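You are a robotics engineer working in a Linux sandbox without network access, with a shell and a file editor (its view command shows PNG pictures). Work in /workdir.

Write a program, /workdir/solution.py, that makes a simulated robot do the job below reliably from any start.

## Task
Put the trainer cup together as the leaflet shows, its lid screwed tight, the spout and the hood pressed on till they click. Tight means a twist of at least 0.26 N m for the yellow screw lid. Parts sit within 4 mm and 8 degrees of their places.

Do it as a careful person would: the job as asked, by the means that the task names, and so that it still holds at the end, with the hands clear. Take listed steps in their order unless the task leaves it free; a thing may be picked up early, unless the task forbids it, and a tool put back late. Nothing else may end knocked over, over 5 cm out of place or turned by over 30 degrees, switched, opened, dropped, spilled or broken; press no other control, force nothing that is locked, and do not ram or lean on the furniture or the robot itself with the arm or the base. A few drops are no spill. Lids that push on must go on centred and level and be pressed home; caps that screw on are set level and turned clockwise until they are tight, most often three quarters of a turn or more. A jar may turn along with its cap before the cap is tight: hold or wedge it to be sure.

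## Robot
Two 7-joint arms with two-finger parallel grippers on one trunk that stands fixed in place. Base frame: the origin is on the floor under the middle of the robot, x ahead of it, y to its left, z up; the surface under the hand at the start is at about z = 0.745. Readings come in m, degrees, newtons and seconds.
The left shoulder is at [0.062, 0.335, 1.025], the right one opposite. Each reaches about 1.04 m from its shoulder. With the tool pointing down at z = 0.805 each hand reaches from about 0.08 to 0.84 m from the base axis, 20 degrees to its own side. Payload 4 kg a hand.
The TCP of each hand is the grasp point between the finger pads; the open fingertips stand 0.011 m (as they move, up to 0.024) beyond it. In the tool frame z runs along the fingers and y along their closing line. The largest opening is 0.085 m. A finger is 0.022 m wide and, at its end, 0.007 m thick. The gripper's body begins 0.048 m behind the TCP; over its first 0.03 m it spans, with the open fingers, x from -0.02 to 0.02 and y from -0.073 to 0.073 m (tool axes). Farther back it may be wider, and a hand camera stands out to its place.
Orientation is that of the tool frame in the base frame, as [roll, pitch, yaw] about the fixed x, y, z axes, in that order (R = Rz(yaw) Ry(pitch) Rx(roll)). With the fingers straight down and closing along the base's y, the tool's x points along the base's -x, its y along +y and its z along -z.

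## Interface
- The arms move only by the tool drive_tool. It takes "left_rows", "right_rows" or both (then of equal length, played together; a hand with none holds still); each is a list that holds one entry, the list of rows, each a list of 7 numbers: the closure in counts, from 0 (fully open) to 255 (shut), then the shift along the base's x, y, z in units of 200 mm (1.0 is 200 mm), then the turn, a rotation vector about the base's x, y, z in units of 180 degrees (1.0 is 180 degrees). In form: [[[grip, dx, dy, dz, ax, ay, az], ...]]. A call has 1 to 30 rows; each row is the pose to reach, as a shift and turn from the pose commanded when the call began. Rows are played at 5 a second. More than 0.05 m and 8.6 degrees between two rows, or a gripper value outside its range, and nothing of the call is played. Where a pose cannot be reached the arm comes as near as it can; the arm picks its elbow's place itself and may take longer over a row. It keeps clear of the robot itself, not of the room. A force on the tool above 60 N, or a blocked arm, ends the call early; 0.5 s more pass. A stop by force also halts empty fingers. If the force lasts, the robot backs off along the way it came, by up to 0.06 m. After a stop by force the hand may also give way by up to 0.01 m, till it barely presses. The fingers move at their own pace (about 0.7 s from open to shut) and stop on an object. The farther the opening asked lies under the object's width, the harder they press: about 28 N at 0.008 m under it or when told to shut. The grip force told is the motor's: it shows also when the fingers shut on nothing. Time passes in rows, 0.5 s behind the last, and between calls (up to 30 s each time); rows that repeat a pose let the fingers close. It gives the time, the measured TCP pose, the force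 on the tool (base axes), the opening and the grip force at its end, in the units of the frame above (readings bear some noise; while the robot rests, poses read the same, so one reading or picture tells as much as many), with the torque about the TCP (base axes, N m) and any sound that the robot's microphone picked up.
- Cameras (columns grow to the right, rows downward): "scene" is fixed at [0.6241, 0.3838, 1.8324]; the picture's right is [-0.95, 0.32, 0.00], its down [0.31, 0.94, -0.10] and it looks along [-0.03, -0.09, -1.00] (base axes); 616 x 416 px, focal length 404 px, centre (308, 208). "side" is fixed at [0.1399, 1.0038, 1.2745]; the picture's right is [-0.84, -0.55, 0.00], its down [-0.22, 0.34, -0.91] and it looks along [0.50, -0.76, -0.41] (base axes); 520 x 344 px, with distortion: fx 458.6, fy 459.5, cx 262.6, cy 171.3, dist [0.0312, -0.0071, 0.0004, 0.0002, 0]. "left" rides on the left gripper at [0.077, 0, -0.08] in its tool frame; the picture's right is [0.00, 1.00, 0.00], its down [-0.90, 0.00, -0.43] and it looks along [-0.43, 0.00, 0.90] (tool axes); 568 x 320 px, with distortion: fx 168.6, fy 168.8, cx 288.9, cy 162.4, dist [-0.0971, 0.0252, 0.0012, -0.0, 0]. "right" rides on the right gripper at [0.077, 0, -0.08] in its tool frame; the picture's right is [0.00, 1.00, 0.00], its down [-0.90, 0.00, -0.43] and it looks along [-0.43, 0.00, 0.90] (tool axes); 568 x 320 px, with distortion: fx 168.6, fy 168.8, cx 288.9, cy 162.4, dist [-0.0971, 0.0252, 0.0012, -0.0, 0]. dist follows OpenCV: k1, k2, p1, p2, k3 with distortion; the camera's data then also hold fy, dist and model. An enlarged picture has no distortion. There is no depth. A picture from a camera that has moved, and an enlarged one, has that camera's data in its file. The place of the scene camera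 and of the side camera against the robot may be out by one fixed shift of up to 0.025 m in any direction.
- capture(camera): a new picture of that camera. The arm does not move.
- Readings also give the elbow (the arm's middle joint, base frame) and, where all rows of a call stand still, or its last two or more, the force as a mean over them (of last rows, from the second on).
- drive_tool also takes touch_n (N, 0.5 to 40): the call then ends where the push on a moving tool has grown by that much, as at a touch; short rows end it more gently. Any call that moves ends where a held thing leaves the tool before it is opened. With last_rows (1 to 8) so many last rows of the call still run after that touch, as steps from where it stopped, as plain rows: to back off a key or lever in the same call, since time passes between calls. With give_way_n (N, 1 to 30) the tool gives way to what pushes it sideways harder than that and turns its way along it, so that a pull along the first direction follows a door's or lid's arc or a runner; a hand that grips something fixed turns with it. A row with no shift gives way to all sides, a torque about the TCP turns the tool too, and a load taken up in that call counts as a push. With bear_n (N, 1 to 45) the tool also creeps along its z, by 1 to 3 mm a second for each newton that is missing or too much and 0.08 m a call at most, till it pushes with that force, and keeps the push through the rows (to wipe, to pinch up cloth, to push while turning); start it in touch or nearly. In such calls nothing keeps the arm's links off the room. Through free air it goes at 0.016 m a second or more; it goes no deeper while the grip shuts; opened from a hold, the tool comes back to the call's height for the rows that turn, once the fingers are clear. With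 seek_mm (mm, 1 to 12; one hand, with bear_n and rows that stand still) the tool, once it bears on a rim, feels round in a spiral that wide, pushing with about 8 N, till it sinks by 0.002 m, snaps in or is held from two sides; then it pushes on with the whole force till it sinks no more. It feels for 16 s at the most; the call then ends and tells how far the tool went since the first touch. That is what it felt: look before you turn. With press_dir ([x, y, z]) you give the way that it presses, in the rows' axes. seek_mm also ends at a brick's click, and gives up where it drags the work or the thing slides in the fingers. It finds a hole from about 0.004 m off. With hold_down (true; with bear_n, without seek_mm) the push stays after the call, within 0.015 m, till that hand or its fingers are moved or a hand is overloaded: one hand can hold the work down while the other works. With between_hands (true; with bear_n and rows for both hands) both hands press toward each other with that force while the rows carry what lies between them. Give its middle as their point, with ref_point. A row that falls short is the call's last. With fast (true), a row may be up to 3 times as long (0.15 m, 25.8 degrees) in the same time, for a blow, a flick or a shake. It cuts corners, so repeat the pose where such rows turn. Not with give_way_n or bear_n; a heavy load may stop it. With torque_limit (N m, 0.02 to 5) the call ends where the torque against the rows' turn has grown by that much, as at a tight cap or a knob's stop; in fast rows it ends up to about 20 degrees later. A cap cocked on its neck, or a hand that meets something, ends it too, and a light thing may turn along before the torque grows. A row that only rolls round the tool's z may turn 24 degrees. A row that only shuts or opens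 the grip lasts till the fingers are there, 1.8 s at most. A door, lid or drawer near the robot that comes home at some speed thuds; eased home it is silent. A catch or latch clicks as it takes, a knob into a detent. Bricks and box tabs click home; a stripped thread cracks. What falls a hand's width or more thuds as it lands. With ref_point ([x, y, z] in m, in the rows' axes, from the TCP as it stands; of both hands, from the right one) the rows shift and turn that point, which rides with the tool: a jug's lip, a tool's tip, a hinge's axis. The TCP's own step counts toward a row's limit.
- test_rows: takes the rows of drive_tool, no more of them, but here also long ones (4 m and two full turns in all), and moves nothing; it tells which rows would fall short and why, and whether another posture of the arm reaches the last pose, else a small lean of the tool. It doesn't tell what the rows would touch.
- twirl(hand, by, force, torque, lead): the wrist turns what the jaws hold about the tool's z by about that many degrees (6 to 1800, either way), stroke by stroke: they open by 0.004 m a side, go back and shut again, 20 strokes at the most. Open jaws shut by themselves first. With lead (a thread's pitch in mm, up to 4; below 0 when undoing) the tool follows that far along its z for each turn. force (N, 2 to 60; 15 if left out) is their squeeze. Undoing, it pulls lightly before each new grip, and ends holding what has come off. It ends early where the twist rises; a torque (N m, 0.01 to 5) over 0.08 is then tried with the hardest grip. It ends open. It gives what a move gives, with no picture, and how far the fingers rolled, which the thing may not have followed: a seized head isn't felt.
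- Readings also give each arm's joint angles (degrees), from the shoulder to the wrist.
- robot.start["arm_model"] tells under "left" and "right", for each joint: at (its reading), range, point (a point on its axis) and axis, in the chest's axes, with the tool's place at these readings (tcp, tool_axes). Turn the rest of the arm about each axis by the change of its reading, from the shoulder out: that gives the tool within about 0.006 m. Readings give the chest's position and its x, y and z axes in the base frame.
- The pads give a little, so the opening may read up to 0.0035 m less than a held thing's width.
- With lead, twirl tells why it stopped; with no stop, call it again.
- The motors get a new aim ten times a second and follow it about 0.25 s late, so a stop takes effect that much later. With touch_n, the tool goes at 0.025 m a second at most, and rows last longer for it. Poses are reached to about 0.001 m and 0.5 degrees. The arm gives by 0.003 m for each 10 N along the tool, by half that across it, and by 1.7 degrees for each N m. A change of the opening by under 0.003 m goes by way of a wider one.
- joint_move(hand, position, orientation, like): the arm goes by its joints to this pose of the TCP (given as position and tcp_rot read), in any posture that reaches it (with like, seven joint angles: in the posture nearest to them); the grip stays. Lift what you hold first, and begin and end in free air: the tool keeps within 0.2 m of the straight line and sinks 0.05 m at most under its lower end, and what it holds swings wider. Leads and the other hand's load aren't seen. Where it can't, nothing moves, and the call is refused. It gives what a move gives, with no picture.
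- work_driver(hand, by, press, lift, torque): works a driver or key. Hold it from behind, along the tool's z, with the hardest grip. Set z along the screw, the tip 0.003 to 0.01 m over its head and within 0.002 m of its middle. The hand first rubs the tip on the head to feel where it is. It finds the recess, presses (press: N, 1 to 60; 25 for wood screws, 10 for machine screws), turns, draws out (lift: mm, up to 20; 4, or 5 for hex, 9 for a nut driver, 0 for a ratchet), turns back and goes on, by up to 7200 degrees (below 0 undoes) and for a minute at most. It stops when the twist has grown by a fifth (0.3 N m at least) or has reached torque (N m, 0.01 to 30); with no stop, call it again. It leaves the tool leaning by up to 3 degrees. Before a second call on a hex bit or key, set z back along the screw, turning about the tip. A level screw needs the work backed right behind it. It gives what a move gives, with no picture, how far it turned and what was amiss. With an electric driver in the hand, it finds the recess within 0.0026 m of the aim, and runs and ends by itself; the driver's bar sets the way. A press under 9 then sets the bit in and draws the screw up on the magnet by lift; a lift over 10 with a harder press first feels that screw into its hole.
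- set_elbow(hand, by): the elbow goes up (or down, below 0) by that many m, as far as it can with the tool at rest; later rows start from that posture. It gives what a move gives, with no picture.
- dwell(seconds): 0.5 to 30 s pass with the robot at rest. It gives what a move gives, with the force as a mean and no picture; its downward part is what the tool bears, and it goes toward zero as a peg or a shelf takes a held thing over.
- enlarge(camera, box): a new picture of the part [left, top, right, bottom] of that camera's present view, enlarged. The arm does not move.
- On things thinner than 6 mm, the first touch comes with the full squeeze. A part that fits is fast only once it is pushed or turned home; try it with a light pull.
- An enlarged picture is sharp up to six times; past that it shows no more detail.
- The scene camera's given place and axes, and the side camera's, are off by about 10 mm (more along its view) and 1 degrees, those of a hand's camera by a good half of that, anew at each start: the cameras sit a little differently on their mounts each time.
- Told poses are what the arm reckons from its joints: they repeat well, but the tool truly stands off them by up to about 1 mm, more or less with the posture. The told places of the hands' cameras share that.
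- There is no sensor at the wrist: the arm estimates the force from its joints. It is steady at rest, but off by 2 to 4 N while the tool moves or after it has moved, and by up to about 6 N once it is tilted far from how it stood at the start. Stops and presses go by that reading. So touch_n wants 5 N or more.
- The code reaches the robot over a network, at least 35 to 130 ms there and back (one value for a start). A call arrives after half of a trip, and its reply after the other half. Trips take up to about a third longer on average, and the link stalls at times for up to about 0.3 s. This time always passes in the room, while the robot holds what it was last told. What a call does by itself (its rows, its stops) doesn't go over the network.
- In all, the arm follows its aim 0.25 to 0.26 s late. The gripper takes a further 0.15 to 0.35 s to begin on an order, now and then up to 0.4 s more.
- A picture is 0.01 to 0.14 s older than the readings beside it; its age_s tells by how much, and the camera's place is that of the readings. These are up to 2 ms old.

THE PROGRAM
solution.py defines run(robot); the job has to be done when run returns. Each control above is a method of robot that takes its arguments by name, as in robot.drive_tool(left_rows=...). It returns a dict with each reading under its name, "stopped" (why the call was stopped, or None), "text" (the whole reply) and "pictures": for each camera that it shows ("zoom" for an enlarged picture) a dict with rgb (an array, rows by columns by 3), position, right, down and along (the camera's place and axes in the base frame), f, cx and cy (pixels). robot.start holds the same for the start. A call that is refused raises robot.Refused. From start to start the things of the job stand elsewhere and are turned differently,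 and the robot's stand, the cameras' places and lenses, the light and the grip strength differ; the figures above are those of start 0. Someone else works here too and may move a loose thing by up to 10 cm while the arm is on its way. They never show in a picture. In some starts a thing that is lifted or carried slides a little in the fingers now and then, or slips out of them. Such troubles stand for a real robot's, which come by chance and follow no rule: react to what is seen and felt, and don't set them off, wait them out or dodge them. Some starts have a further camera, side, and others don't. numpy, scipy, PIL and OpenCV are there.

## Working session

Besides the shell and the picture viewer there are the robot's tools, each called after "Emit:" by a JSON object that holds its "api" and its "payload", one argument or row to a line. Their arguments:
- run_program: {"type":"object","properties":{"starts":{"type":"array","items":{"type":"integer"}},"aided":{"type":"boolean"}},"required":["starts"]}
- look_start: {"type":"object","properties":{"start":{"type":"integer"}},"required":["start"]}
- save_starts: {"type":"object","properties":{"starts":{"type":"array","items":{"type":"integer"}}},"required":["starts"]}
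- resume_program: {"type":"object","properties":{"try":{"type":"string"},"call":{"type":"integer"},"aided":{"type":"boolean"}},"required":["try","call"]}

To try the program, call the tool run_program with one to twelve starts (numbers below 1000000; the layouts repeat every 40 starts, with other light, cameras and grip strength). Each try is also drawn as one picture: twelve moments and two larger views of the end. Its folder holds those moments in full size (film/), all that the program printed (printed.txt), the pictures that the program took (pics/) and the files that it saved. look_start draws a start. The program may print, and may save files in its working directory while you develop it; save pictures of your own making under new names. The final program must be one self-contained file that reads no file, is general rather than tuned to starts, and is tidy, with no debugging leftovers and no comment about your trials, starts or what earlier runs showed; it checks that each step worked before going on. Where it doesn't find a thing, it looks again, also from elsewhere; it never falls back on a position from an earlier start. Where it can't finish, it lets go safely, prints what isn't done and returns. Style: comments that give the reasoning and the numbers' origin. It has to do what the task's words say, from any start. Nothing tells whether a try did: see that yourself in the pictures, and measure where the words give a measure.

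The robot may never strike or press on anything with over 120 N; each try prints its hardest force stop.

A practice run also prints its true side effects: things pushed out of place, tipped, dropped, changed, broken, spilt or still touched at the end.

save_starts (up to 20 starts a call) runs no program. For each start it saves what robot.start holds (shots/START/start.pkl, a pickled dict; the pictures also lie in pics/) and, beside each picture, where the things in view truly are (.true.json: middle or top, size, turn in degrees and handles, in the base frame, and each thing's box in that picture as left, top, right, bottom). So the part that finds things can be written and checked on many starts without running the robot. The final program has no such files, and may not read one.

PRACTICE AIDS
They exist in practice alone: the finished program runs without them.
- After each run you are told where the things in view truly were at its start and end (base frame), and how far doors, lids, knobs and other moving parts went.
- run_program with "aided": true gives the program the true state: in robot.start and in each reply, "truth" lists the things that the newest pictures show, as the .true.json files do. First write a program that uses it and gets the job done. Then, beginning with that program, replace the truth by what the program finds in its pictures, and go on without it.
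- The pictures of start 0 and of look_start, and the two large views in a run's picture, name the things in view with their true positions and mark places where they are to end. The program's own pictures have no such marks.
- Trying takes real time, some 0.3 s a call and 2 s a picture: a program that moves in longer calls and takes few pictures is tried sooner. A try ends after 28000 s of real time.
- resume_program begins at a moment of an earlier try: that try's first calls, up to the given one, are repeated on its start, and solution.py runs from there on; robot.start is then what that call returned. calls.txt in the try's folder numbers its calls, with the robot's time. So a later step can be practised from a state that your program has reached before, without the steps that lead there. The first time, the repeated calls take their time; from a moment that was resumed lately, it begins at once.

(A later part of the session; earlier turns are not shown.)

```bash
cd /workdir && cat dev/p1_vision.py
```

```text
"""Puts the trainer cup together as its leaflet shows.

The left hand stands the cup on a free patch of the table and brings it the handle ring, the
basket, the straw, the seal, the lid, the spout and the hood. The right hand's camera watches
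from the side, and the right hand holds the cup while the lid is screwed on. All places come
from laying the parts' known outlines on the hand cameras' pictures.
"""
from itertools import product

import cv2
import numpy as np
from scipy.spatial import ConvexHull
from scipy.spatial.transform import Rotation

MM = 0.001
TABLE = 0.745                       # height of the table top, from the robot's description
TRAY, RIM = 4 * MM, 12 * MM         # a tray's floor and rim, above the table
UP = np.array([0.0, 0.0, 1.0])


class Trouble(Exception):
    """A step that did not work."""


# ---------------------------------------------------------------- poses (4 x 4 matrices)

def pose(position=(0, 0, 0), axes=np.eye(3)):
    T = np.eye(4)
    T[:3, :3], T[:3, 3] = axes, position
    return T


def turn(vector):
    """Rotation matrix of a rotation vector in degrees."""
    return cv2.Rodrigues(np.radians(np.asarray(vector, float)))[0]


def turn_vector(axes):
    return Rotation.from_matrix(axes).as_rotvec(degrees=True)


def moved(T, shift=(0, 0, 0), vector=(0, 0, 0), about=None):
    """T turned about a point (its origin, if none is given) and shifted, in the outer axes."""
    R, about = turn(vector), T[:3, 3] if about is None else about
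    return pose(about + R @ (T[:3, 3] - about) + shift, R @ T[:3, :3])


def carry(T, points):
    return np.asarray(points) @ T[:3, :3].T + T[:3, 3]


def inverse(T):
    return pose(-T[:3, :3].T @ T[:3, 3], T[:3, :3].T)


def distance(a, b):
    """Between two places, as seen from above."""
    return float(np.hypot(a[0] - b[0], a[1] - b[1]))


def heading(vector):
    return np.degrees(np.arctan2(vector[1], vector[0]))


def wrap(angle, period=360):
    return (angle + period / 2) % period - period / 2


def lean(T):
    """Degrees between a thing's axis and the vertical."""
    return np.degrees(np.arccos(np.clip(T[2, 2], -1, 1)))


def righting(T):
    """The rotation vector that stands a thing's axis upright by the shortest way."""
    axis = np.cross(T[:3, 2], UP)
    return axis / max(np.linalg.norm(axis), 1e-9) * lean(T)


def tool_axes(bearing, tilt=0.0):
    """Fingers down with the camera toward `bearing`, then swung out that way by `tilt`."""
    return turn([0, 0, bearing]) @ turn([0, -tilt, 0]) @ np.diag([1.0, -1.0, -1.0])


class Body:
    """Anything with a pose, in the base frame or in that of the body that carries it."""

    def __init__(self):
        self.pose, self.carrier, self.pivot = np.eye(4), None, np.zeros(3)

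    def place(self):
        return self.pose if self.carrier is None else self.carrier.place() @ self.pose

    def position(self):
        return self.place()[:3, 3]

    def put(self, T, carrier=None):
        self.pose, self.carrier = T if carrier is None else inverse(carrier.place()) @ T, carrier


# ---------------------------------------------------------------- the parts

def circles(*profile):
    """Points on coaxial circles, each given as (radius, height) in mm."""
    a = np.linspace(0, 2 * np.pi, 60, endpoint=False)
    return np.vstack([np.c_[r * np.cos(a), r * np.sin(a), np.full_like(a, z)] for r, z in profile]) * MM


def faces(points):
    """The planes (outward normal, offset) round a convex piece."""
    return np.unique(ConvexHull(points).equations.round(5), axis=0)


def handles(*outline):
    """One stretch of both handles: an (x, z) outline in mm, 16 mm wide."""
    return [np.array([(side * x, y, z) for x, z in outline for y in (-8, 8)]) * MM for side in (1, -1)]


class Part(Body):
    """A part as convex pieces about its z axis, with its foot at z = 0.

    colour  a polygon round its colour (see View.chroma), or None if it has none
    grip    its width where it is held, and how high above its foot the fingertips end (mm)
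    seat    the height of its foot above the table once it is in its place (mm)
    bore    the two ends of a hole, as far as one can see into it
    """

    def __init__(self, name, colour, pieces, grip, seat, bore=()):
        super().__init__()
        self.name, self.pieces, self.bore, self.seat = name, pieces, list(bore), seat * MM
        self.width, self.tips = np.array(grip) * MM
        self.points, self.faces = np.vstack(pieces), [faces(piece) for piece in pieces]
        self.height = self.points[:, 2].max()
        self.radius = np.hypot(*self.points[:, :2].T).max()
        self.size = np.hypot(self.radius, self.height / 2)      # of the ball round its middle
        self.pivot = UP * (self.tips + 4 * MM)
        self.known, self.lost = False, False    # it has been seen; it has gone from where it was
        self.colour = None
        if colour:
            self.colour = cv2.fillPoly(np.zeros((800, 800), np.uint8), [np.int32(np.add(colour, 4) * 100)], 1)

    def middle(self):
        return carry(self.place(), UP * self.height / 2)

    def lowest(self):
        return carry(self.place(), self.points)[:, 2].min()

    def fallen(self):
        return lean(self.place()) > 25


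# The shapes are measured on enlarged side pictures of the parts. The seats follow from them: the
# ring lies on the cup's shoulder, the basket's flange on its neck, the straw's collar on the
# basket's floor, the seal on the flange, the lid on the seal, the spout and the hood on the lid.
CUP = Part("cup", [(-.16, -.06), (-2.5, -.25), (-2.5, -1.5), (-.16, -1.5)],
           [circles((28.2, 0), (29, 1), (29, 84), (28, 85)), circles((24, 85), (24, 108))], (48.5, 91), 0)
RING = Part("handle ring", [(.32, .13), (.38, .4), (.45, .75), (.47, 3), (1.3, 3), (1.3, .8), (.8, .25)],
            [circles((30, 48.5), (30, 56.3)), *handles((29, 48.6), (29, 56), (48.4, 56), (44, 48.6)),
             *handles((48.4, 56), (44, 48.6), (52.5, 40.5), (60, 44.4)), *handles((52.5, 40.5), (60, 44.4), (60, 8.5), (52.5, 9.5)),
             *handles((60, 8.5), (52.5, 9.5), (46, 4.6), (46, 0), (54, 0))],
            (60, 46), 36.3, [circles((25.2, 48.5)), circles((25.2, 56.3))])
BASKET = Part("fruit basket", [(-.06, .25), (-.7, .4), (-1.8, 1), (-1.8, 3), (-.06, 3)],
              [circles((17.5, 0), (19, 1.5), (19, 54.3)), circles((24, 54.3), (24, 62.3), (23.3, 63))], (48, 54), 53.7)
STRAW = Part("straw", None, [circles((4.2, 0), (5.6, 2), (5.6, 122), (3.6, 129)), circles((12, 51), (12, 55))],
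             (11.2, 113), 7.5, [circles((3.6, 129))] * 2)
SEAL = Part("seal ring", [(.2, .03), (.24, -.17), (1.3, -.85), (2.3, -.85), (2.3, .8), (1.2, .55), (.8, .2), (.5, .1)],
            [circles((15.3, 0), (16.3, 1), (16.3, 5.8)), circles((23.8, 5.8), (23.8, 12))], (48, 6.2), 111,
            [circles((13, 0)), circles((13, 12))])
LID = Part("screw lid", [(-.02, .5), (.15, .5), (.24, .95), (.29, 1.35), (.38, 1.6), (.38, 3.5), (-.02, 3.5)],
           [circles((29.3, 0), (29.3, 31.3), (28.6, 32)), circles((23.7, 32), (23.7, 38)), circles((10.4, 38), (10.4, 44))],
           (58.6, 15), 95)
SPOUT = Part("spout", [(-.3, -.04), (-3, -.15), (-3, .9), (-1.2, .7), (-.7, .38), (-.3, .15)],
             [circles((14.35, 0), (14.35, 14), (5.6, 19)), circles((5.6, 19), (5.3, 36))], (11, 20.5), 127)
HOOD = Part("hood", [(0, -.15), (.3, -.16), (.5, -.25), (1.4, -.75), (1.4, -1.8), (0, -1.8)],
            [circles((27, 0), (27, 31), (24.5, 39), (17, 44.5), (1, 46))], (54, 15), 127)
PARTS = [CUP, RING, BASKET, STRAW, SEAL, LID, SPOUT, HOOD]      # in the leaflet's order
SHEEN = 8 * MM                      # how wide the pale margin of a glossy part can be
WOOD = np.array([0.18, 0.27])       # the table's colour, where white is (0, 0)


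# ---------------------------------------------------------------- pictures

def sample(image, uv):
    uv = np.asarray(uv, np.float32)
    return cv2.remap(image, uv[..., 0], uv[..., 1], cv2.INTER_LINEAR, borderMode=cv2.BORDER_REPLICATE)


def grown(mask, pixels):
    disc = cv2.getStructuringElement(cv2.MORPH_ELLIPSE, (2 * pixels + 1,) * 2)
    return cv2.dilate(np.uint8(mask), disc) > 0


def hull(uv):
    """Indices of the convex hull's corners, its sides and their outward normals."""
    corners = cv2.convexHull(uv.astype(np.float32), returnPoints=False)[:, 0]
    sides = np.roll(uv[corners], -1, 0) - uv[corners]
    normals = sides[:, ::-1] * (1, -1) / np.maximum(np.hypot(*sides.T), 1e-9)[:, None]
    return corners, sides, normals


def outside_by(uv, region):
    """Pixels by which points lie outside the convex hull of `region`; below 0 inside it."""
    corners, _, normals = hull(region)
    return (uv @ normals.T - (region[corners] * normals).sum(1)).max(1)


def hidden(points, eye, planes):
    """Whether the sight line to each point comes within 1 mm of the convex piece in those planes."""
    near, far = (np.dot(ends, planes[:, :3].T) + planes[:, 3] - MM for ends in (eye, points))
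    crossing = near / np.where(near == far, 1e-9, near - far)
    return np.where(near >= far, crossing, 0).max(1) < np.where(near < far, crossing, 1).min(1, initial=1)


def level_grid(low, high, step, height):
    """Points of a level plane, x along the rows and y down the columns."""
    x, y = np.meshgrid(np.arange(low[0], high[0], step), np.arange(low[1], high[1], step))
    return np.dstack([x, y, np.full_like(x, height)])


def camera_pose(picture):
    axes = np.column_stack([picture[key] for key in ("right", "down", "along")])
    return pose(picture["position"], Rotation.from_matrix(axes).as_matrix())


class Camera(Body):
    """A hand camera's errors: its true pose in the frame of the told one, and its colour cast."""

    def __init__(self):
        super().__init__()
        self.cast = np.zeros(2)

    def balance(self, views):
        """Takes the cast from the table, which is most of what is warm in colour."""
        colours = np.vstack([view.chroma()[::3, ::3].reshape(-1, 2) for view in views])
        self.cast = self.cast + np.median(colours[(colours > 0.08).all(1)], 0) - WOOD
        for view in views:
            view.masks.clear()


class View:
    """One enlarged, and so undistorted, picture. `fingers` are blocks that may hide things."""

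    def __init__(self, picture, camera, fingers):
        self.camera, self.told = camera, camera_pose(picture)
        self.fingers = [faces(block) for block in fingers]
        self.f, self.centre = picture["f"], np.array([picture["cx"], picture["cy"]]) - 0.5
        self.rgb = cv2.GaussianBlur(picture["rgb"].astype(np.float32), (0, 0), 0.9)
        self.size = np.array(self.rgb.shape[1::-1])
        self.masks = {}

    def local(self, points):
        return carry(inverse(self.told @ self.camera.pose), points)

    def project(self, points):
        local = self.local(points)
        return local[..., :2] / np.maximum(local[..., 2:], 0.01) * self.f + self.centre

    def point_at(self, uv, height):
        """Where a pixel's ray meets the level plane at that height."""
        place = self.told @ self.camera.pose
        ray = place[:3, :3] @ np.append((np.asarray(uv) - self.centre) / self.f, 1)
        return place[:3, 3] + ray * (height - place[2, 3]) / min(ray[2], -1e-3)

    def shows(self, uv, border=0):
        return ((uv >= border) & (uv <= self.size - 1 - border)).all(-1)

    def at(self, image, points):
        """An image's values at a grid of points in the room; 0 beyond the picture."""
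        uv = self.project(points)
        return sample(np.float32(image), uv) * self.shows(uv)

    def chroma(self, rgb=None):
        """log(R/G) and log(G/B): a colour that shade and exposure hardly change."""
        light = np.log(np.maximum(self.rgb if rgb is None else rgb, 0) + 8)
        return (light[..., :2] - light[..., 1:] - self.camera.cast).astype(np.float32)

    def tinted(self, part, rgb):
        """Where the light has the part's colour."""
        a, b = np.moveaxis(np.clip((self.chroma(rgb) + 4) * 100, 0, 799).astype(int), -1, 0)
        return (part.colour[b, a] > 0) & (rgb.max(-1) > 28)

    def mask(self, part):
        if part not in self.masks:
            self.masks[part] = np.float32(self.tinted(part, self.rgb))
        return self.masks[part]

    def wood(self):
        a, b = np.moveaxis(cv2.blur(self.chroma(), (3, 3)) - WOOD, -1, 0)
        return (a > -0.08) & (a < 0.2) & (b > -0.14) & (b < 0.35)

    def silhouette(self, part, T):
        def filled(points):
            uv = np.int32(np.clip(self.project(carry(T, points)), -2e4, 2e4) * 8)
            return cv2.fillConvexPoly(np.zeros(self.size[::-1], np.uint8), cv2.convexHull(uv), 1, shift=3) > 0
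        first, *others = [filled(piece) for piece in part.pieces]
        solid = np.any([first, *others], 0)
        if part.bore:
            solid &= ~(filled(part.bore[0]) & filled(part.bore[1]))
        return solid | np.any(others, 0) if part is RING else solid

    def outline(self, part):
        """Points of the part's visible outline (in its own frame), their pixels and outward normals."""
        T = part.place()
        flat = [self.project(carry(T, piece)) for piece in part.pieces + part.bore]
        solid, bore = flat[:len(part.pieces)], flat[len(part.pieces):]
        found = []
        for i, (piece, uv) in enumerate(zip(part.pieces + part.bore, flat)):
            corners, sides, normals = hull(uv)
            ends = np.cumsum(np.hypot(*sides.T))
            along = np.linspace(0, ends[-1], int(np.clip(ends[-1] / 4, 12, 150)), endpoint=False)
            k = np.searchsorted(ends, along, "right")
            share = (1 - (ends[k] - along) / np.hypot(*sides[k].T))[:, None]
            points = piece[corners[k]] * (1 - share) + piece[np.roll(corners, -1)[k]] * share
            pixels, normals = self.project(carry(T, points)), normals[k]
            keep = self.shows(pixels, 3)
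            if i < len(solid):
                covers = solid[:i] + solid[i + 1:]
            else:
                normals, covers = -normals, solid[1:] if part is RING else []
                keep &= outside_by(pixels, bore[len(flat) - 1 - i]) < 0.1
            for region in covers:
                keep &= outside_by(pixels + normals, region) > 0.3
            found.append((points[keep], pixels[keep], normals[keep]))
        points, pixels, normals = (np.vstack(column) for column in zip(*found))
        sight = carry(T, points), (self.told @ self.camera.pose)[:3, 3]
        keep = ~np.any([hidden(*sight, planes) for planes in self.fingers], 0)
        for other in PARTS:
            if other.known and other is not part and self.overlap(part, other):
                local = [carry(inverse(other.place()), ends) for ends in sight]
                keep &= ~np.any([hidden(*local, planes) for planes in other.faces], 0)
        return points[keep], pixels[keep], normals[keep]

    def overlap(self, *parts):
        """Whether the balls round two parts overlap in the picture."""
        a, b = (self.project(part.middle()) for part in parts)
        return distance(a, b) < 1.5 * sum(part.size / self.pixel(part) for part in parts)

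    def pixel(self, part):
        """The size of a pixel at the part's distance."""
        return max(self.local(part.middle())[2], 0.03) / self.f

    def edges(self, part, pixels, normals, reach):
        """How far along each normal the part's true edge lies, and whether there is one.

        The colour picks the right edge; the steepest change of light then places it, which
        blur and the colour limits do not bias. Glossy plastic pales toward its outline, so the
        colour may end a little before the edge. The cup and the hood let light through, so
        their colour may show only once some share of the background is taken away.
        """
        if not len(pixels):
            return np.zeros(0), np.zeros(0, bool)
        fade = int(SHEEN / self.pixel(part)) + 1
        steps = np.arange(-reach - 3 - fade, reach + 4)
        at = pixels[:, None] + normals[:, None] * steps[:, None]
        light = sample(self.rgb, at[:, fade:])
        slope = np.linalg.norm(light[:, 2:] - light[:, :-2], axis=-1)
        score = slope[:, 2:-2] / (1 + (steps[fade + 3:-3] / reach) ** 2)
        score = score * (slope[:, 2:-2] >= np.maximum(slope[:, 1:-3], slope[:, 3:-1]))
        if part.colour is not None:
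            own = sample(self.mask(part), at)
            lately = np.maximum.accumulate(own + steps / fade, 1) - steps / fade
            through = np.any([self.tinted(part, light[:, :-6] - share * light[:, 6:]) for share in (0, .2, .4, .6)], 0)
            score = score * np.clip(np.maximum(through, lately[:, fade + 1:-5]) - own[:, fade + 6:], 0, 1)
        best = score.argmax(1)
        rows = np.arange(len(best))
        before, peak, after = (slope[rows, best + k] for k in (1, 2, 3))
        fraction = 0.5 * (after - before) / np.maximum(2 * peak - before - after, 1e-3)
        # Above the pictures' grain; with no colour to go by, above the wood's grain too.
        faint = 3 if part.colour is not None else 3 + 0.06 * light.mean((1, 2))
        return best - reach + np.clip(fraction, -1, 1), score[rows, best] > faint


def spread(shift=0.0, turns=0.0):
    """How far a pose may be off: along (mm) and about (degrees) its carrier's three axes."""
    return np.r_[np.broadcast_to(shift, 3) * MM, np.broadcast_to(turns, 3)]


def fit(sightings, unknown, reaches=(8, 4, 2, 1)):
    """Moves the bodies in `unknown` (body: spread) till the outlines lie on the pictures' edges.

    A sighting is a view and a part. Edges are sought within each of `reaches` (mm) in turn.
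    Returns, for each sighting, the share of its outline that fits.
    """
    starts = {body: body.pose for body in unknown}
    scales = np.concatenate(list(unknown.values()))
    free = np.flatnonzero(scales)

    def apply(x):
        change = np.zeros(len(scales))
        change[free] = x * scales[free]
        for (body, start), step in zip(starts.items(), change.reshape(-1, 6)):
            body.pose = moved(start, step[:3], step[3:], carry(start, body.pivot))

    def misses(x):
        apply(x)
        return [((view.project(carry(part.place(), points)) * normals).sum(1) - goal) / sigma
                for (view, part), (points, normals, goal, sigma) in zip(sightings, matches)]

    x = np.zeros(len(free))
    for reach in reaches:
        matches, counts, worth, scale = [], [], [], []
        for view, part in sightings:
            pixel = view.pixel(part)
            points, pixels, normals = view.outline(part)
            offset, seen = view.edges(part, pixels, normals, int(max(3, reach * MM / pixel)))
            sigma = np.hypot(0.5, 0.15 * MM / pixel)    # an edge is good to half a pixel, a shape to 0.15 mm
            matches.append((points[seen], normals[seen], ((pixels * normals).sum(1) + offset)[seen], sigma))
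            counts.append(len(points))
            worth += [30 / max(len(points), 30)] * seen.sum()   # neighbours err alike: 30 count at most
            scale += [max(1.5, 0.25 * reach * MM / pixel / sigma)] * seen.sum()
        miss = np.concatenate(misses(x))
        J = np.column_stack([np.concatenate(misses(x + step)) - miss for step in np.eye(len(x)) * 1e-3]) / 1e-3
        step = np.zeros(len(x))
        for loosen in (4, 3, 2, 1.5, 1, 1):             # stray edges lose their say bit by bit
            weight = np.array(worth) / (1 + ((miss + J @ step) / (np.array(scale) * loosen)) ** 2) ** 2
            step = -np.linalg.solve(J.T @ (J * weight[:, None]) + np.eye(len(x)), J.T @ (weight * miss) + x)
        x = x + step
        apply(x)
    return [np.sum(np.abs(miss) < 2.5) / max(count, 15) for miss, count in zip(misses(x), counts)]


# Ways a part may have slid in the fingers: along the tool's x and z (mm), and round its y (degrees).
SLIDES = sorted(((x, z, swing) for x in (0, 6, -6) for z in (0, 7, -7, 14) for swing in (0, 5, -5, 11, -11)
                 if not (x and z)), key=np.linalg.norm)


def refit(sightings, unknown, part):
    """Fits from the believed poses and then, till the first three sightings agree, from slid ones.

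    Returns their shares in the best fit.
    """
    before, best = {body: body.pose for body in unknown}, (-1, None, None)
    for (x, z, swing), reaches in [((0, 0, 0), (4, 2, 1))] + [(slide, (10, 6, 3, 1.5, 1)) for slide in SLIDES]:
        for body, T in before.items():
            body.pose = T
        part.pose = moved(part.pose, (x * MM, 0, z * MM), (0, swing, 0), carry(part.pose, part.pivot))
        shares = fit(sightings, unknown, reaches)[:3]
        if sum(shares) > best[0] + 0.1:         # a rival must be clearly better
            best = sum(shares), shares, {body: body.pose for body in unknown}
        if best[0] > 2.1 and min(best[1]) > 0.48:
            break
    for body, T in best[2].items():
        body.pose = T
    return best[1]
```

```bash
cd /workdir && cat dev/p2_find.py
```

```text
# ---------------------------------------------------------------- finding loose parts

# The lean at which each part lies on its side, from its shape. The seal cannot lie so, but from
# this lean it tips onto its spigot.
LYING = {CUP: 90, RING: 66, BASKET: 85, STRAW: 95, SEAL: 75, LID: 90, SPOUT: 100, HOOD: 90}


def table_spread(part):
    """A loose part stands on the table or a tray; the seal, the ring and a fallen part may lean."""
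    if part.fallen():
        return spread((15, 15, 3), (10, 10, 15))
    tilt = {SEAL: 8, RING: 2}.get(part, 0.2)
    return spread((15, 15, 0 if part is STRAW else 3), (tilt, tilt, 15 if part is RING else 0))


def ground(part, *heights):
    """Brings a loose part's lowest point to a height above the table, or to between two."""
    if part is not STRAW or part.fallen():
        lowest = part.lowest() - TABLE
        part.pose = moved(part.pose, UP * (np.clip(lowest, min(heights), max(heights)) - lowest))


def resting(part, spot, tilt, yaw):
    """The pose of a part that lies with its middle over a spot."""
    axes = turn(UP * yaw) @ turn([tilt, 0, 0])
    foot = np.append(spot[:2] - axes[:2, 2] * part.height / 2, TABLE + TRAY / 2 - (part.points @ axes[2]).min())
    return pose(foot, axes)


def candidates(view, part, tilt):
    """Poses with that lean that best explain the patches of the part's colour."""
    mask = view.mask(part) > 0
    gap = 2 + int(view.f * 0.05) * (part is RING)       # the ring's thin band may not show
    count, labels = cv2.connectedComponents(np.uint8(grown(mask, gap)))
    labels *= mask
    yaws = range(0, 360, 12) if tilt % 180 else range(0, 180, 12) if part is RING else [0]
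    found = []
    for label in np.flatnonzero(np.bincount(labels.ravel(), minlength=count)[1:] > 25) + 1:
        patch, overlaps = labels == label, []
        spot = view.point_at(np.argwhere(patch).mean(0)[::-1], TABLE + part.height / 2)
        for yaw in yaws:
            T = resting(part, spot, tilt, yaw)
            for _ in range(3):
                shape = view.silhouette(part, T)
                if not 0.3 < patch.sum() / max(shape.sum(), 1) < 2:
                    break
                T = moved(T, spot - view.point_at(np.argwhere(shape).mean(0)[::-1], spot[2]))
            else:
                overlaps.append(((shape & patch).sum() / (shape | patch).sum(), yaw, T))
        found += sorted(overlaps)[-3 if tilt % 180 else -1:]
    return [T for overlap, _, T in sorted(found, key=lambda choice: -choice[0])[:3] if overlap > 0.35]


def standing_straws(views):
    """The straw has no colour, but all views see its bore at one place: a dark dot in a light ring."""
    grid = level_grid((0.25, -0.3), (0.95, 0.9), 1.5 * MM, TABLE + TRAY + STRAW.height)
    dots, seen = [], []
    for view in views:
        light = np.log(view.rgb.min(-1) + 8)
        ring = np.min([view.at(light, grid + step) for step in circles((4.8, 0))[::8]], 0)
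        dots.append(cv2.dilate(np.clip(ring - view.at(light, grid), 0, 0.5), np.ones((5, 5))))
        seen.append(view.shows(view.project(grid), 8))
    score = (np.sqrt(dots) * seen).sum(0) / np.maximum(np.sum(seen, 0), min(2, len(views)))
    score, found = cv2.blur(score, (5, 5)), []
    for _ in range(5):
        row, column = np.unravel_index(score.argmax(), score.shape)
        found.append(pose([*grid[row, column, :2], TABLE + TRAY]))
        cv2.circle(score, (int(column), int(row)), 8, 0, -1)
    return found


def lying_straws(view):
    """On its side the straw is a bar 11 mm wide, with more blue in it than the wood or tray beside it."""
    grid = level_grid((0.1, -0.3), (0.95, 0.9), 2 * MM, TABLE + 9 * MM)
    blue = np.where(view.shows(view.project(grid)), view.at(np.log(view.rgb[..., 2] + 8), grid), 9).astype(np.float32)
    bars, offsets = [], np.mgrid[-30:31, -30:31][::-1].T.swapaxes(0, 1) * 2
    for yaw in range(0, 180, 5):
        across, along = np.moveaxis(offsets @ turn(UP * yaw)[:2, :2], -1, 0)
        strips = [np.float32((np.abs(along) < 55) & (np.abs(across - aside) < 3)) for aside in (0, 10, -10)]
        middle, *sides = [cv2.filter2D(blue, -1, strip / strip.sum()) for strip in strips]
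        bars.append(middle - np.maximum(*sides) - (cv2.dilate(blue, np.ones((15, 15))) > 8))
    score, yaws, found = np.max(bars, 0), 5 * np.argmax(bars, 0), []
    for _ in range(3):
        row, column = np.unravel_index(score.argmax(), score.shape)
        found += [resting(STRAW, grid[row, column], LYING[STRAW], yaws[row, column] + end) for end in (0, 180)]
        cv2.circle(score, (int(column), int(row)), 20, -9, -1)
    return found


def in_sight(views, part):
    return [(view, part) for view in views
            if view.shows(view.project(part.middle()), 5) and len(view.outline(part)[0]) >= 15]


def locate(part, views, near=None, any_way=False):
    """Finds a loose part, upright or any way up, and within 15 cm of `near` if that is given.

    The leaflet's drawings have the parts' colours too, but neither their outlines nor, taken
    to stand on the table, the same place in different views.
    """
    if part is STRAW:
        guesses = standing_straws(views) + [T for view in views if any_way for T in lying_straws(view)]
    else:
        tilts = (0, LYING[part], 180) if any_way else (0,)
        guesses = [T for view in views for tilt in tilts for T in candidates(view, part, tilt)]
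    best = (0, part.pose, part.carrier)
    for T in guesses:
        part.put(T)
        sightings = in_sight(views, part)
        if sightings and (near is None or distance(T[:3, 3], near) < 0.15):
            reaches = (12, 8, 4, 2, 1) if part.fallen() else (4, 2, 1) if part is STRAW else (8, 4, 2)
            shares = fit(sightings, {part: table_spread(part)}, reaches)
            # Chance edges fit up to half of the straw's outline, so it needs several good views.
            enough = len(shares) >= 3 and np.mean(shares) > 0.54 if part is STRAW else max(shares) > 0.5
            if enough and np.mean(shares) > best[0]:
                ground(part, 0, TRAY)
                best = (np.mean(shares), part.pose, None)
    _, part.pose, part.carrier = best
    part.known |= best[0] > 0
    return best[0] > 0
```

```bash
cd /workdir && cat dev/p3_arm.py
```

```text
# ---------------------------------------------------------------- the arms

OPEN = 0.0853                       # the opening at 0 counts; it falls evenly to nothing at 255
UPPER, FORE, WRIST = 0.421, 0.314, 0.31     # shoulder to elbow, to wrist, to TCP (arm model)
REACH = (0.26, 0.715)               # shoulder to wrist, with 2 cm to spare on both elbow limits


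def fingertip(opening):
    """How far the fingertips stand beyond the TCP: they swing on links 57 mm long."""
    return 0.011 + np.sqrt(0.0567 ** 2 - (opening / 2 - 0.005) ** 2) - 0.0425


def block(spans, step):
    """Points that fill a box, given by its x, y and z spans in mm."""
    axes = [np.linspace(a, b, int(np.ceil(abs(b - a) / step)) + 1) for a, b in spans]
    return np.stack(np.meshgrid(*axes), -1).reshape(-1, 3) * MM


def finger_blocks(opening, step=99):
    """Pad, stiffener and link of each finger, in the tool frame."""
    w, e = opening / 2 / MM, fingertip(opening) / MM
    return [block((x, np.multiply(y, side), z), step) for side in (1, -1) for x, y, z in (
        ((-11, 11), (w, w + 7), (e - 38, e)), ((-8, 8), (w + 7, w + 13), (e - 45, e - 7)),
        ((-18, 18), (w, w + 31), (e - 62, e - 40)))]


# The gripper's body, its base, the camera, its housing and the wrist, each a few mm too large.
HAND = np.vstack([block(spans, 25) for spans in (
    ((-23, 23), (-78, 78), (-97, -47)), ((-60, 45), (-48, 48), (-180, -84)),
    ((45, 103), (-17, 17), (-120, -84)), ((45, 84), (-49, 49), (-175, -140)))]
    + [block(((-55, 55), (-55, 55), (-360, -200)), 55)])
PALM = block(((-22, 22), (-45, 45), (-85, -47)), 99)    # what the hand's own camera sees of its body


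def hand_points(opening):
    return np.vstack([HAND, *finger_blocks(opening, 8)])


def column(points):
    """An upright cylinder round the points: x, y, radius, top. Obstacles are kept as these."""
    centre = (points.min(0) + points.max(0)) / 2
    return [*centre[:2], np.hypot(*(points - centre)[:, :2].T).max(), points[:, 2].max()]


def gaps(points, columns):
    """For each point and column: how far the point is beside it, and how far above it."""
    x, y, radius, top = np.reshape(columns, (-1, 4)).T
    return np.hypot(points[:, :1] - x, points[:, 1:2] - y) - radius, points[:, 2:] - top


def room(points, columns, most):
    """How far the points stay from the columns, up to `most`; below 0 if they are inside one."""
    return np.maximum(*gaps(points, columns)).min(initial=most)


def bearing_of(T):
    """The bearing of tool_axes, read from the closing line, which stays about level."""
    return wrap(heading(T[:3, 1]) + 90)


class Arm(Body):
    """One arm. `pose` is where its TCP was measured, `goal` where it was last sent."""

    def __init__(self, robot, hand):
        super().__init__()
        self.robot, self.hand, self.camera = robot, hand, Camera()
        self.readings, self.clicked, self.other = {}, False, None
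        self.closure, self.width = 0, 0             # what the fingers were told, and what they shut on
        self.note(robot.start)
        self.lens = robot.start["pictures"][hand]
        self.mount = inverse(self.pose) @ camera_pose(self.lens)
        self.shoulder = np.add(robot.start["chest position"], robot.start["arm_model"][hand]["point"][1])
        self.goal, self.bearing = self.pose, 0      # `bearing` counts on beyond half a turn

    def reading(self, name):
        return self.readings[f"{self.hand}_{name}"]

    def note(self, reply):
        if f"{self.hand}_position" in reply:
            self.readings = reply
            self.pose = pose(self.reading("position"),
                             Rotation.from_euler("xyz", self.reading("tcp_rot"), degrees=True).as_matrix())

    def call(self, control, **arguments):
        reply = getattr(self.robot, control)(**arguments)
        self.note(reply)
        self.other.note(reply)
        self.clicked |= any(line.startswith("heard") and ("snap" in line or "click" in line)
                            for line in reply["text"].splitlines())
        return reply

    def aim(self, T):
        self.goal = T
        self.bearing += wrap(bearing_of(T) - self.bearing)

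    def play(self, poses, **options):
        """Plays one row for each pose. Returns why it stopped early, or None."""
        while poses:
            rows = []
            for T in poses[:30]:
                vector = turn_vector(T[:3, :3] @ self.goal[:3, :3].T)
                if np.linalg.norm(vector) > 155:        # a rotation vector flips over at 180
                    break
                rows.append([self.closure, *map(float, np.r_[(T - self.goal)[:3, 3] / 0.2, vector / 180])])
            reply = self.call("drive_tool", **{f"{self.hand}_rows": [rows]}, **options)
            if reply["stopped"]:
                self.aim(self.pose)
                return reply["stopped"]
            self.aim(poses[len(rows) - 1])
            poses = poses[len(rows):]
            if "bear_n" in options:                     # the aim has crept on: 0.3 mm for each N
                sunk = self.pose[2, 3] - 0.3 * MM * options["bear_n"] - self.goal[2, 3]
                self.goal, poses = moved(self.goal, UP * sunk), [moved(T, UP * sunk) for T in poses]
        return None

    def drive(self, *targets, step=45 * MM, rest=0, **options):
        """Straight lines through the targets, then `rest` rows to settle."""
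        poses = []
        for target in targets:
            start = poses[-1] if poses else self.goal
            shift, vector = (target - start)[:3, 3], turn_vector(target[:3, :3] @ start[:3, :3].T)
            count = int(np.ceil(max(np.linalg.norm(shift) / step, np.linalg.norm(vector) / 8.4, 0.1)))
            poses += [moved(start, shift * k / count, vector * k / count) for k in range(1, count + 1)]
        return self.play(poses + poses[-1:] * rest, **options)

    def move(self, *targets, **options):
        """A drive that nothing should stop."""
        stopped = self.drive(*targets, **options)
        if stopped:
            raise Trouble(f"the {self.hand} hand was {stopped}")
        if np.linalg.norm((self.pose - self.goal)[:3, 3]) > 0.012:
            self.aim(self.pose)
            raise Trouble(f"the {self.hand} arm fell short")

    def swing(self, T, joints):
        """Goes by the joints, into the posture nearest to the one given."""
        angles = Rotation.from_matrix(T[:3, :3]).as_euler("xyz", degrees=True)
        reply = self.call("joint_move", hand=self.hand, position=T[:3, 3].tolist(), orientation=angles.tolist(), like=joints)
        self.bearing = bearing_of(T)
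        self.aim(self.pose)
        if reply["stopped"]:
            raise Trouble(f"the {self.hand} arm was {reply['stopped']}")

    def roll(self, angle):
        """Turns the upright hand about the vertical."""
        count = int(np.ceil(abs(angle) / 90 + 1e-6))
        self.move(*[moved(self.goal, vector=UP * angle * k / count) for k in range(1, count + 1)], rest=1)

    def set_fingers(self, opening, wait=True):
        self.closure = int(np.clip(round(255 * (1 - opening / OPEN)), 0, 255))
        if wait:
            self.play([self.goal] * 2)

    def asked(self):
        return OPEN * (1 - self.closure / 255)

    def load(self):
        return next((part for part in PARTS if part.carrier is self), None)

    def grasp(self, width):
        self.width = width
        self.set_fingers(width - 10 * MM)           # 8 mm under the width is the full squeeze
        return self.holds()

    def holds(self):
        return abs(self.reading("opening") - self.width) < 3.5 * MM     # the pads give that much

    def shortfall(self, T):
        """The level shift that would bring a pose within the arm's reach."""
        arm = carry(T, -WRIST * UP) - self.shoulder
        level = np.hypot(*arm[:2])
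        near, far = np.sqrt(np.maximum(np.square(REACH) - arm[2] ** 2, 0))
        return np.append(arm[:2] / level, 0) * (np.clip(level, near, far) - level)

    def bend(self, T):
        """The wrist's angle at a pose, with the elbow up. The joint ends at 117 degrees."""
        arm = carry(T, -WRIST * UP) - self.shoulder
        span = np.clip(np.linalg.norm(arm), *REACH)
        dip = np.arccos((span ** 2 + FORE ** 2 - UPPER ** 2) / (2 * span * FORE)) - np.arctan2(arm[2], np.hypot(*arm[:2]))
        forearm = turn(UP * heading(arm)) @ (np.cos(dip), 0, -np.sin(dip))
        return np.degrees(np.arccos(np.clip(forearm @ T[:3, 2], -1, 1)))

    def reaches(self, *poses):
        return not any(self.shortfall(T).any() or self.bend(T) > 108 for T in poses)

    def route(self, target, columns, floor, bow=0):
        """Poses to the target, bowed out sideways, with the hand and its load above the floor and the columns."""
        load = self.load()
        points = np.vstack([hand_points(max(self.reading("opening"), self.asked()))]
                           + [carry(part.pose, part.points[::3]) for part in [load] if part])
        middle = -10 if self.hand == "left" else 50     # of the bearings that the last joint allows
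        swing = middle + wrap(bearing_of(target) - middle) - self.bearing
        shift = (target - self.goal)[:3, 3]
        length = distance(shift, (0, 0))
        tip = turn_vector(turn([0, 0, -swing]) @ target[:3, :3] @ self.goal[:3, :3].T)
        step, margin, slope = (0.018, 0.012, 2) if load else (0.04, 0.02, 1)
        count = int(np.ceil(max(length / step, np.hypot(swing, np.linalg.norm(tip)) / 8, 1)))
        way, heights = [], []
        for t in np.linspace(0, 1, count + 1):
            aside = np.cross(UP, shift) * bow * np.sin(np.pi * t)
            T = moved(moved(self.goal, shift * t + aside, tip * t), vector=UP * swing * t)
            way.append(moved(T, self.shortfall(T)))
            beside, above = gaps(carry(way[-1], points), columns)
            lowest = min(carry(T, points)[:, 2].min() - floor, above[beside < margin + 0.01].min(initial=1))
            heights.append(T[2, 3] + margin - lowest)
        heights[0], heights[-1] = max(heights[0], self.goal[2, 3]), max(heights[-1], target[2, 3])
        if not load:                                    # an empty hand rises and sinks only once
            heights = np.minimum(np.maximum.accumulate(heights), np.maximum.accumulate(heights[::-1])[::-1])
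        run = np.linspace(0, length, count + 1)
        heights = (heights - slope * np.abs(run - run[:, None])).max(1)
        way = [moved(T, UP * (height - T[2, 3])) for T, height in zip(way, heights)]
        return [moved(T, self.shortfall(T)) for T in way + [target]]

    def travel(self, target, columns, floor, rest=2):
        """A load goes slowly, low, and round things rather than over them, so that a slip does little harm."""
        def risk(way):
            x, y, z = np.transpose([T[:3, 3] for T in way])
            over_edge = x.min() < min(x[0], x[-1]) - 0.01
            return np.hypot(np.diff(x), np.diff(y)) @ (z[1:] - z.min() + 0.04) + over_edge
        if self.load():
            ways = [self.route(target, columns, floor, bow) for bow in np.linspace(-0.4, 0.4, 9)]
            self.move(*min(ways, key=risk), step=0.024, rest=rest)
        else:
            self.move(*self.route(target, columns, floor), rest=rest)

    def look(self, centre=None, radius=None):
        """A view of a ball, or of all that the camera sees. The arm must be at rest and free."""
        size = np.array(self.lens["rgb"].shape[1::-1])
        box = np.r_[0, 0, size]
        if centre is not None:
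            local = carry(inverse(self.pose @ self.mount @ self.camera.pose), centre)
            local = local + np.vstack([np.eye(3)[:2], -np.eye(3)[:2]]) * radius
            flat = np.clip(local[:, :2] / np.maximum(local[:, 2:], 0.01), -1.6, 1.6)
            square = (flat ** 2).sum(1, keepdims=True)
            k1, k2 = self.lens["dist"][:2]
            uv = flat * (1 + k1 * square + k2 * square ** 2) * self.lens["f"] + (self.lens["cx"], self.lens["cy"])
            half = size * np.clip((np.ptp(uv, axis=0) / size).max(), 1 / 6, 1) / 2
            middle = np.clip((uv.min(0) + uv.max(0)) / 2, half, size - half)
            box = np.r_[middle - half, middle + half]
        picture = self.call("enlarge", camera=self.hand, box=[int(v) for v in box])["pictures"]["zoom"]
        self.pose = camera_pose(picture) @ inverse(self.mount)      # steadier than the TCP's reading
        fingers = [carry(arm.pose, points) for arm in (self, self.other)
                   for points in finger_blocks(arm.reading("opening")) + [PALM]]
        return View(picture, self.camera, fingers)
```

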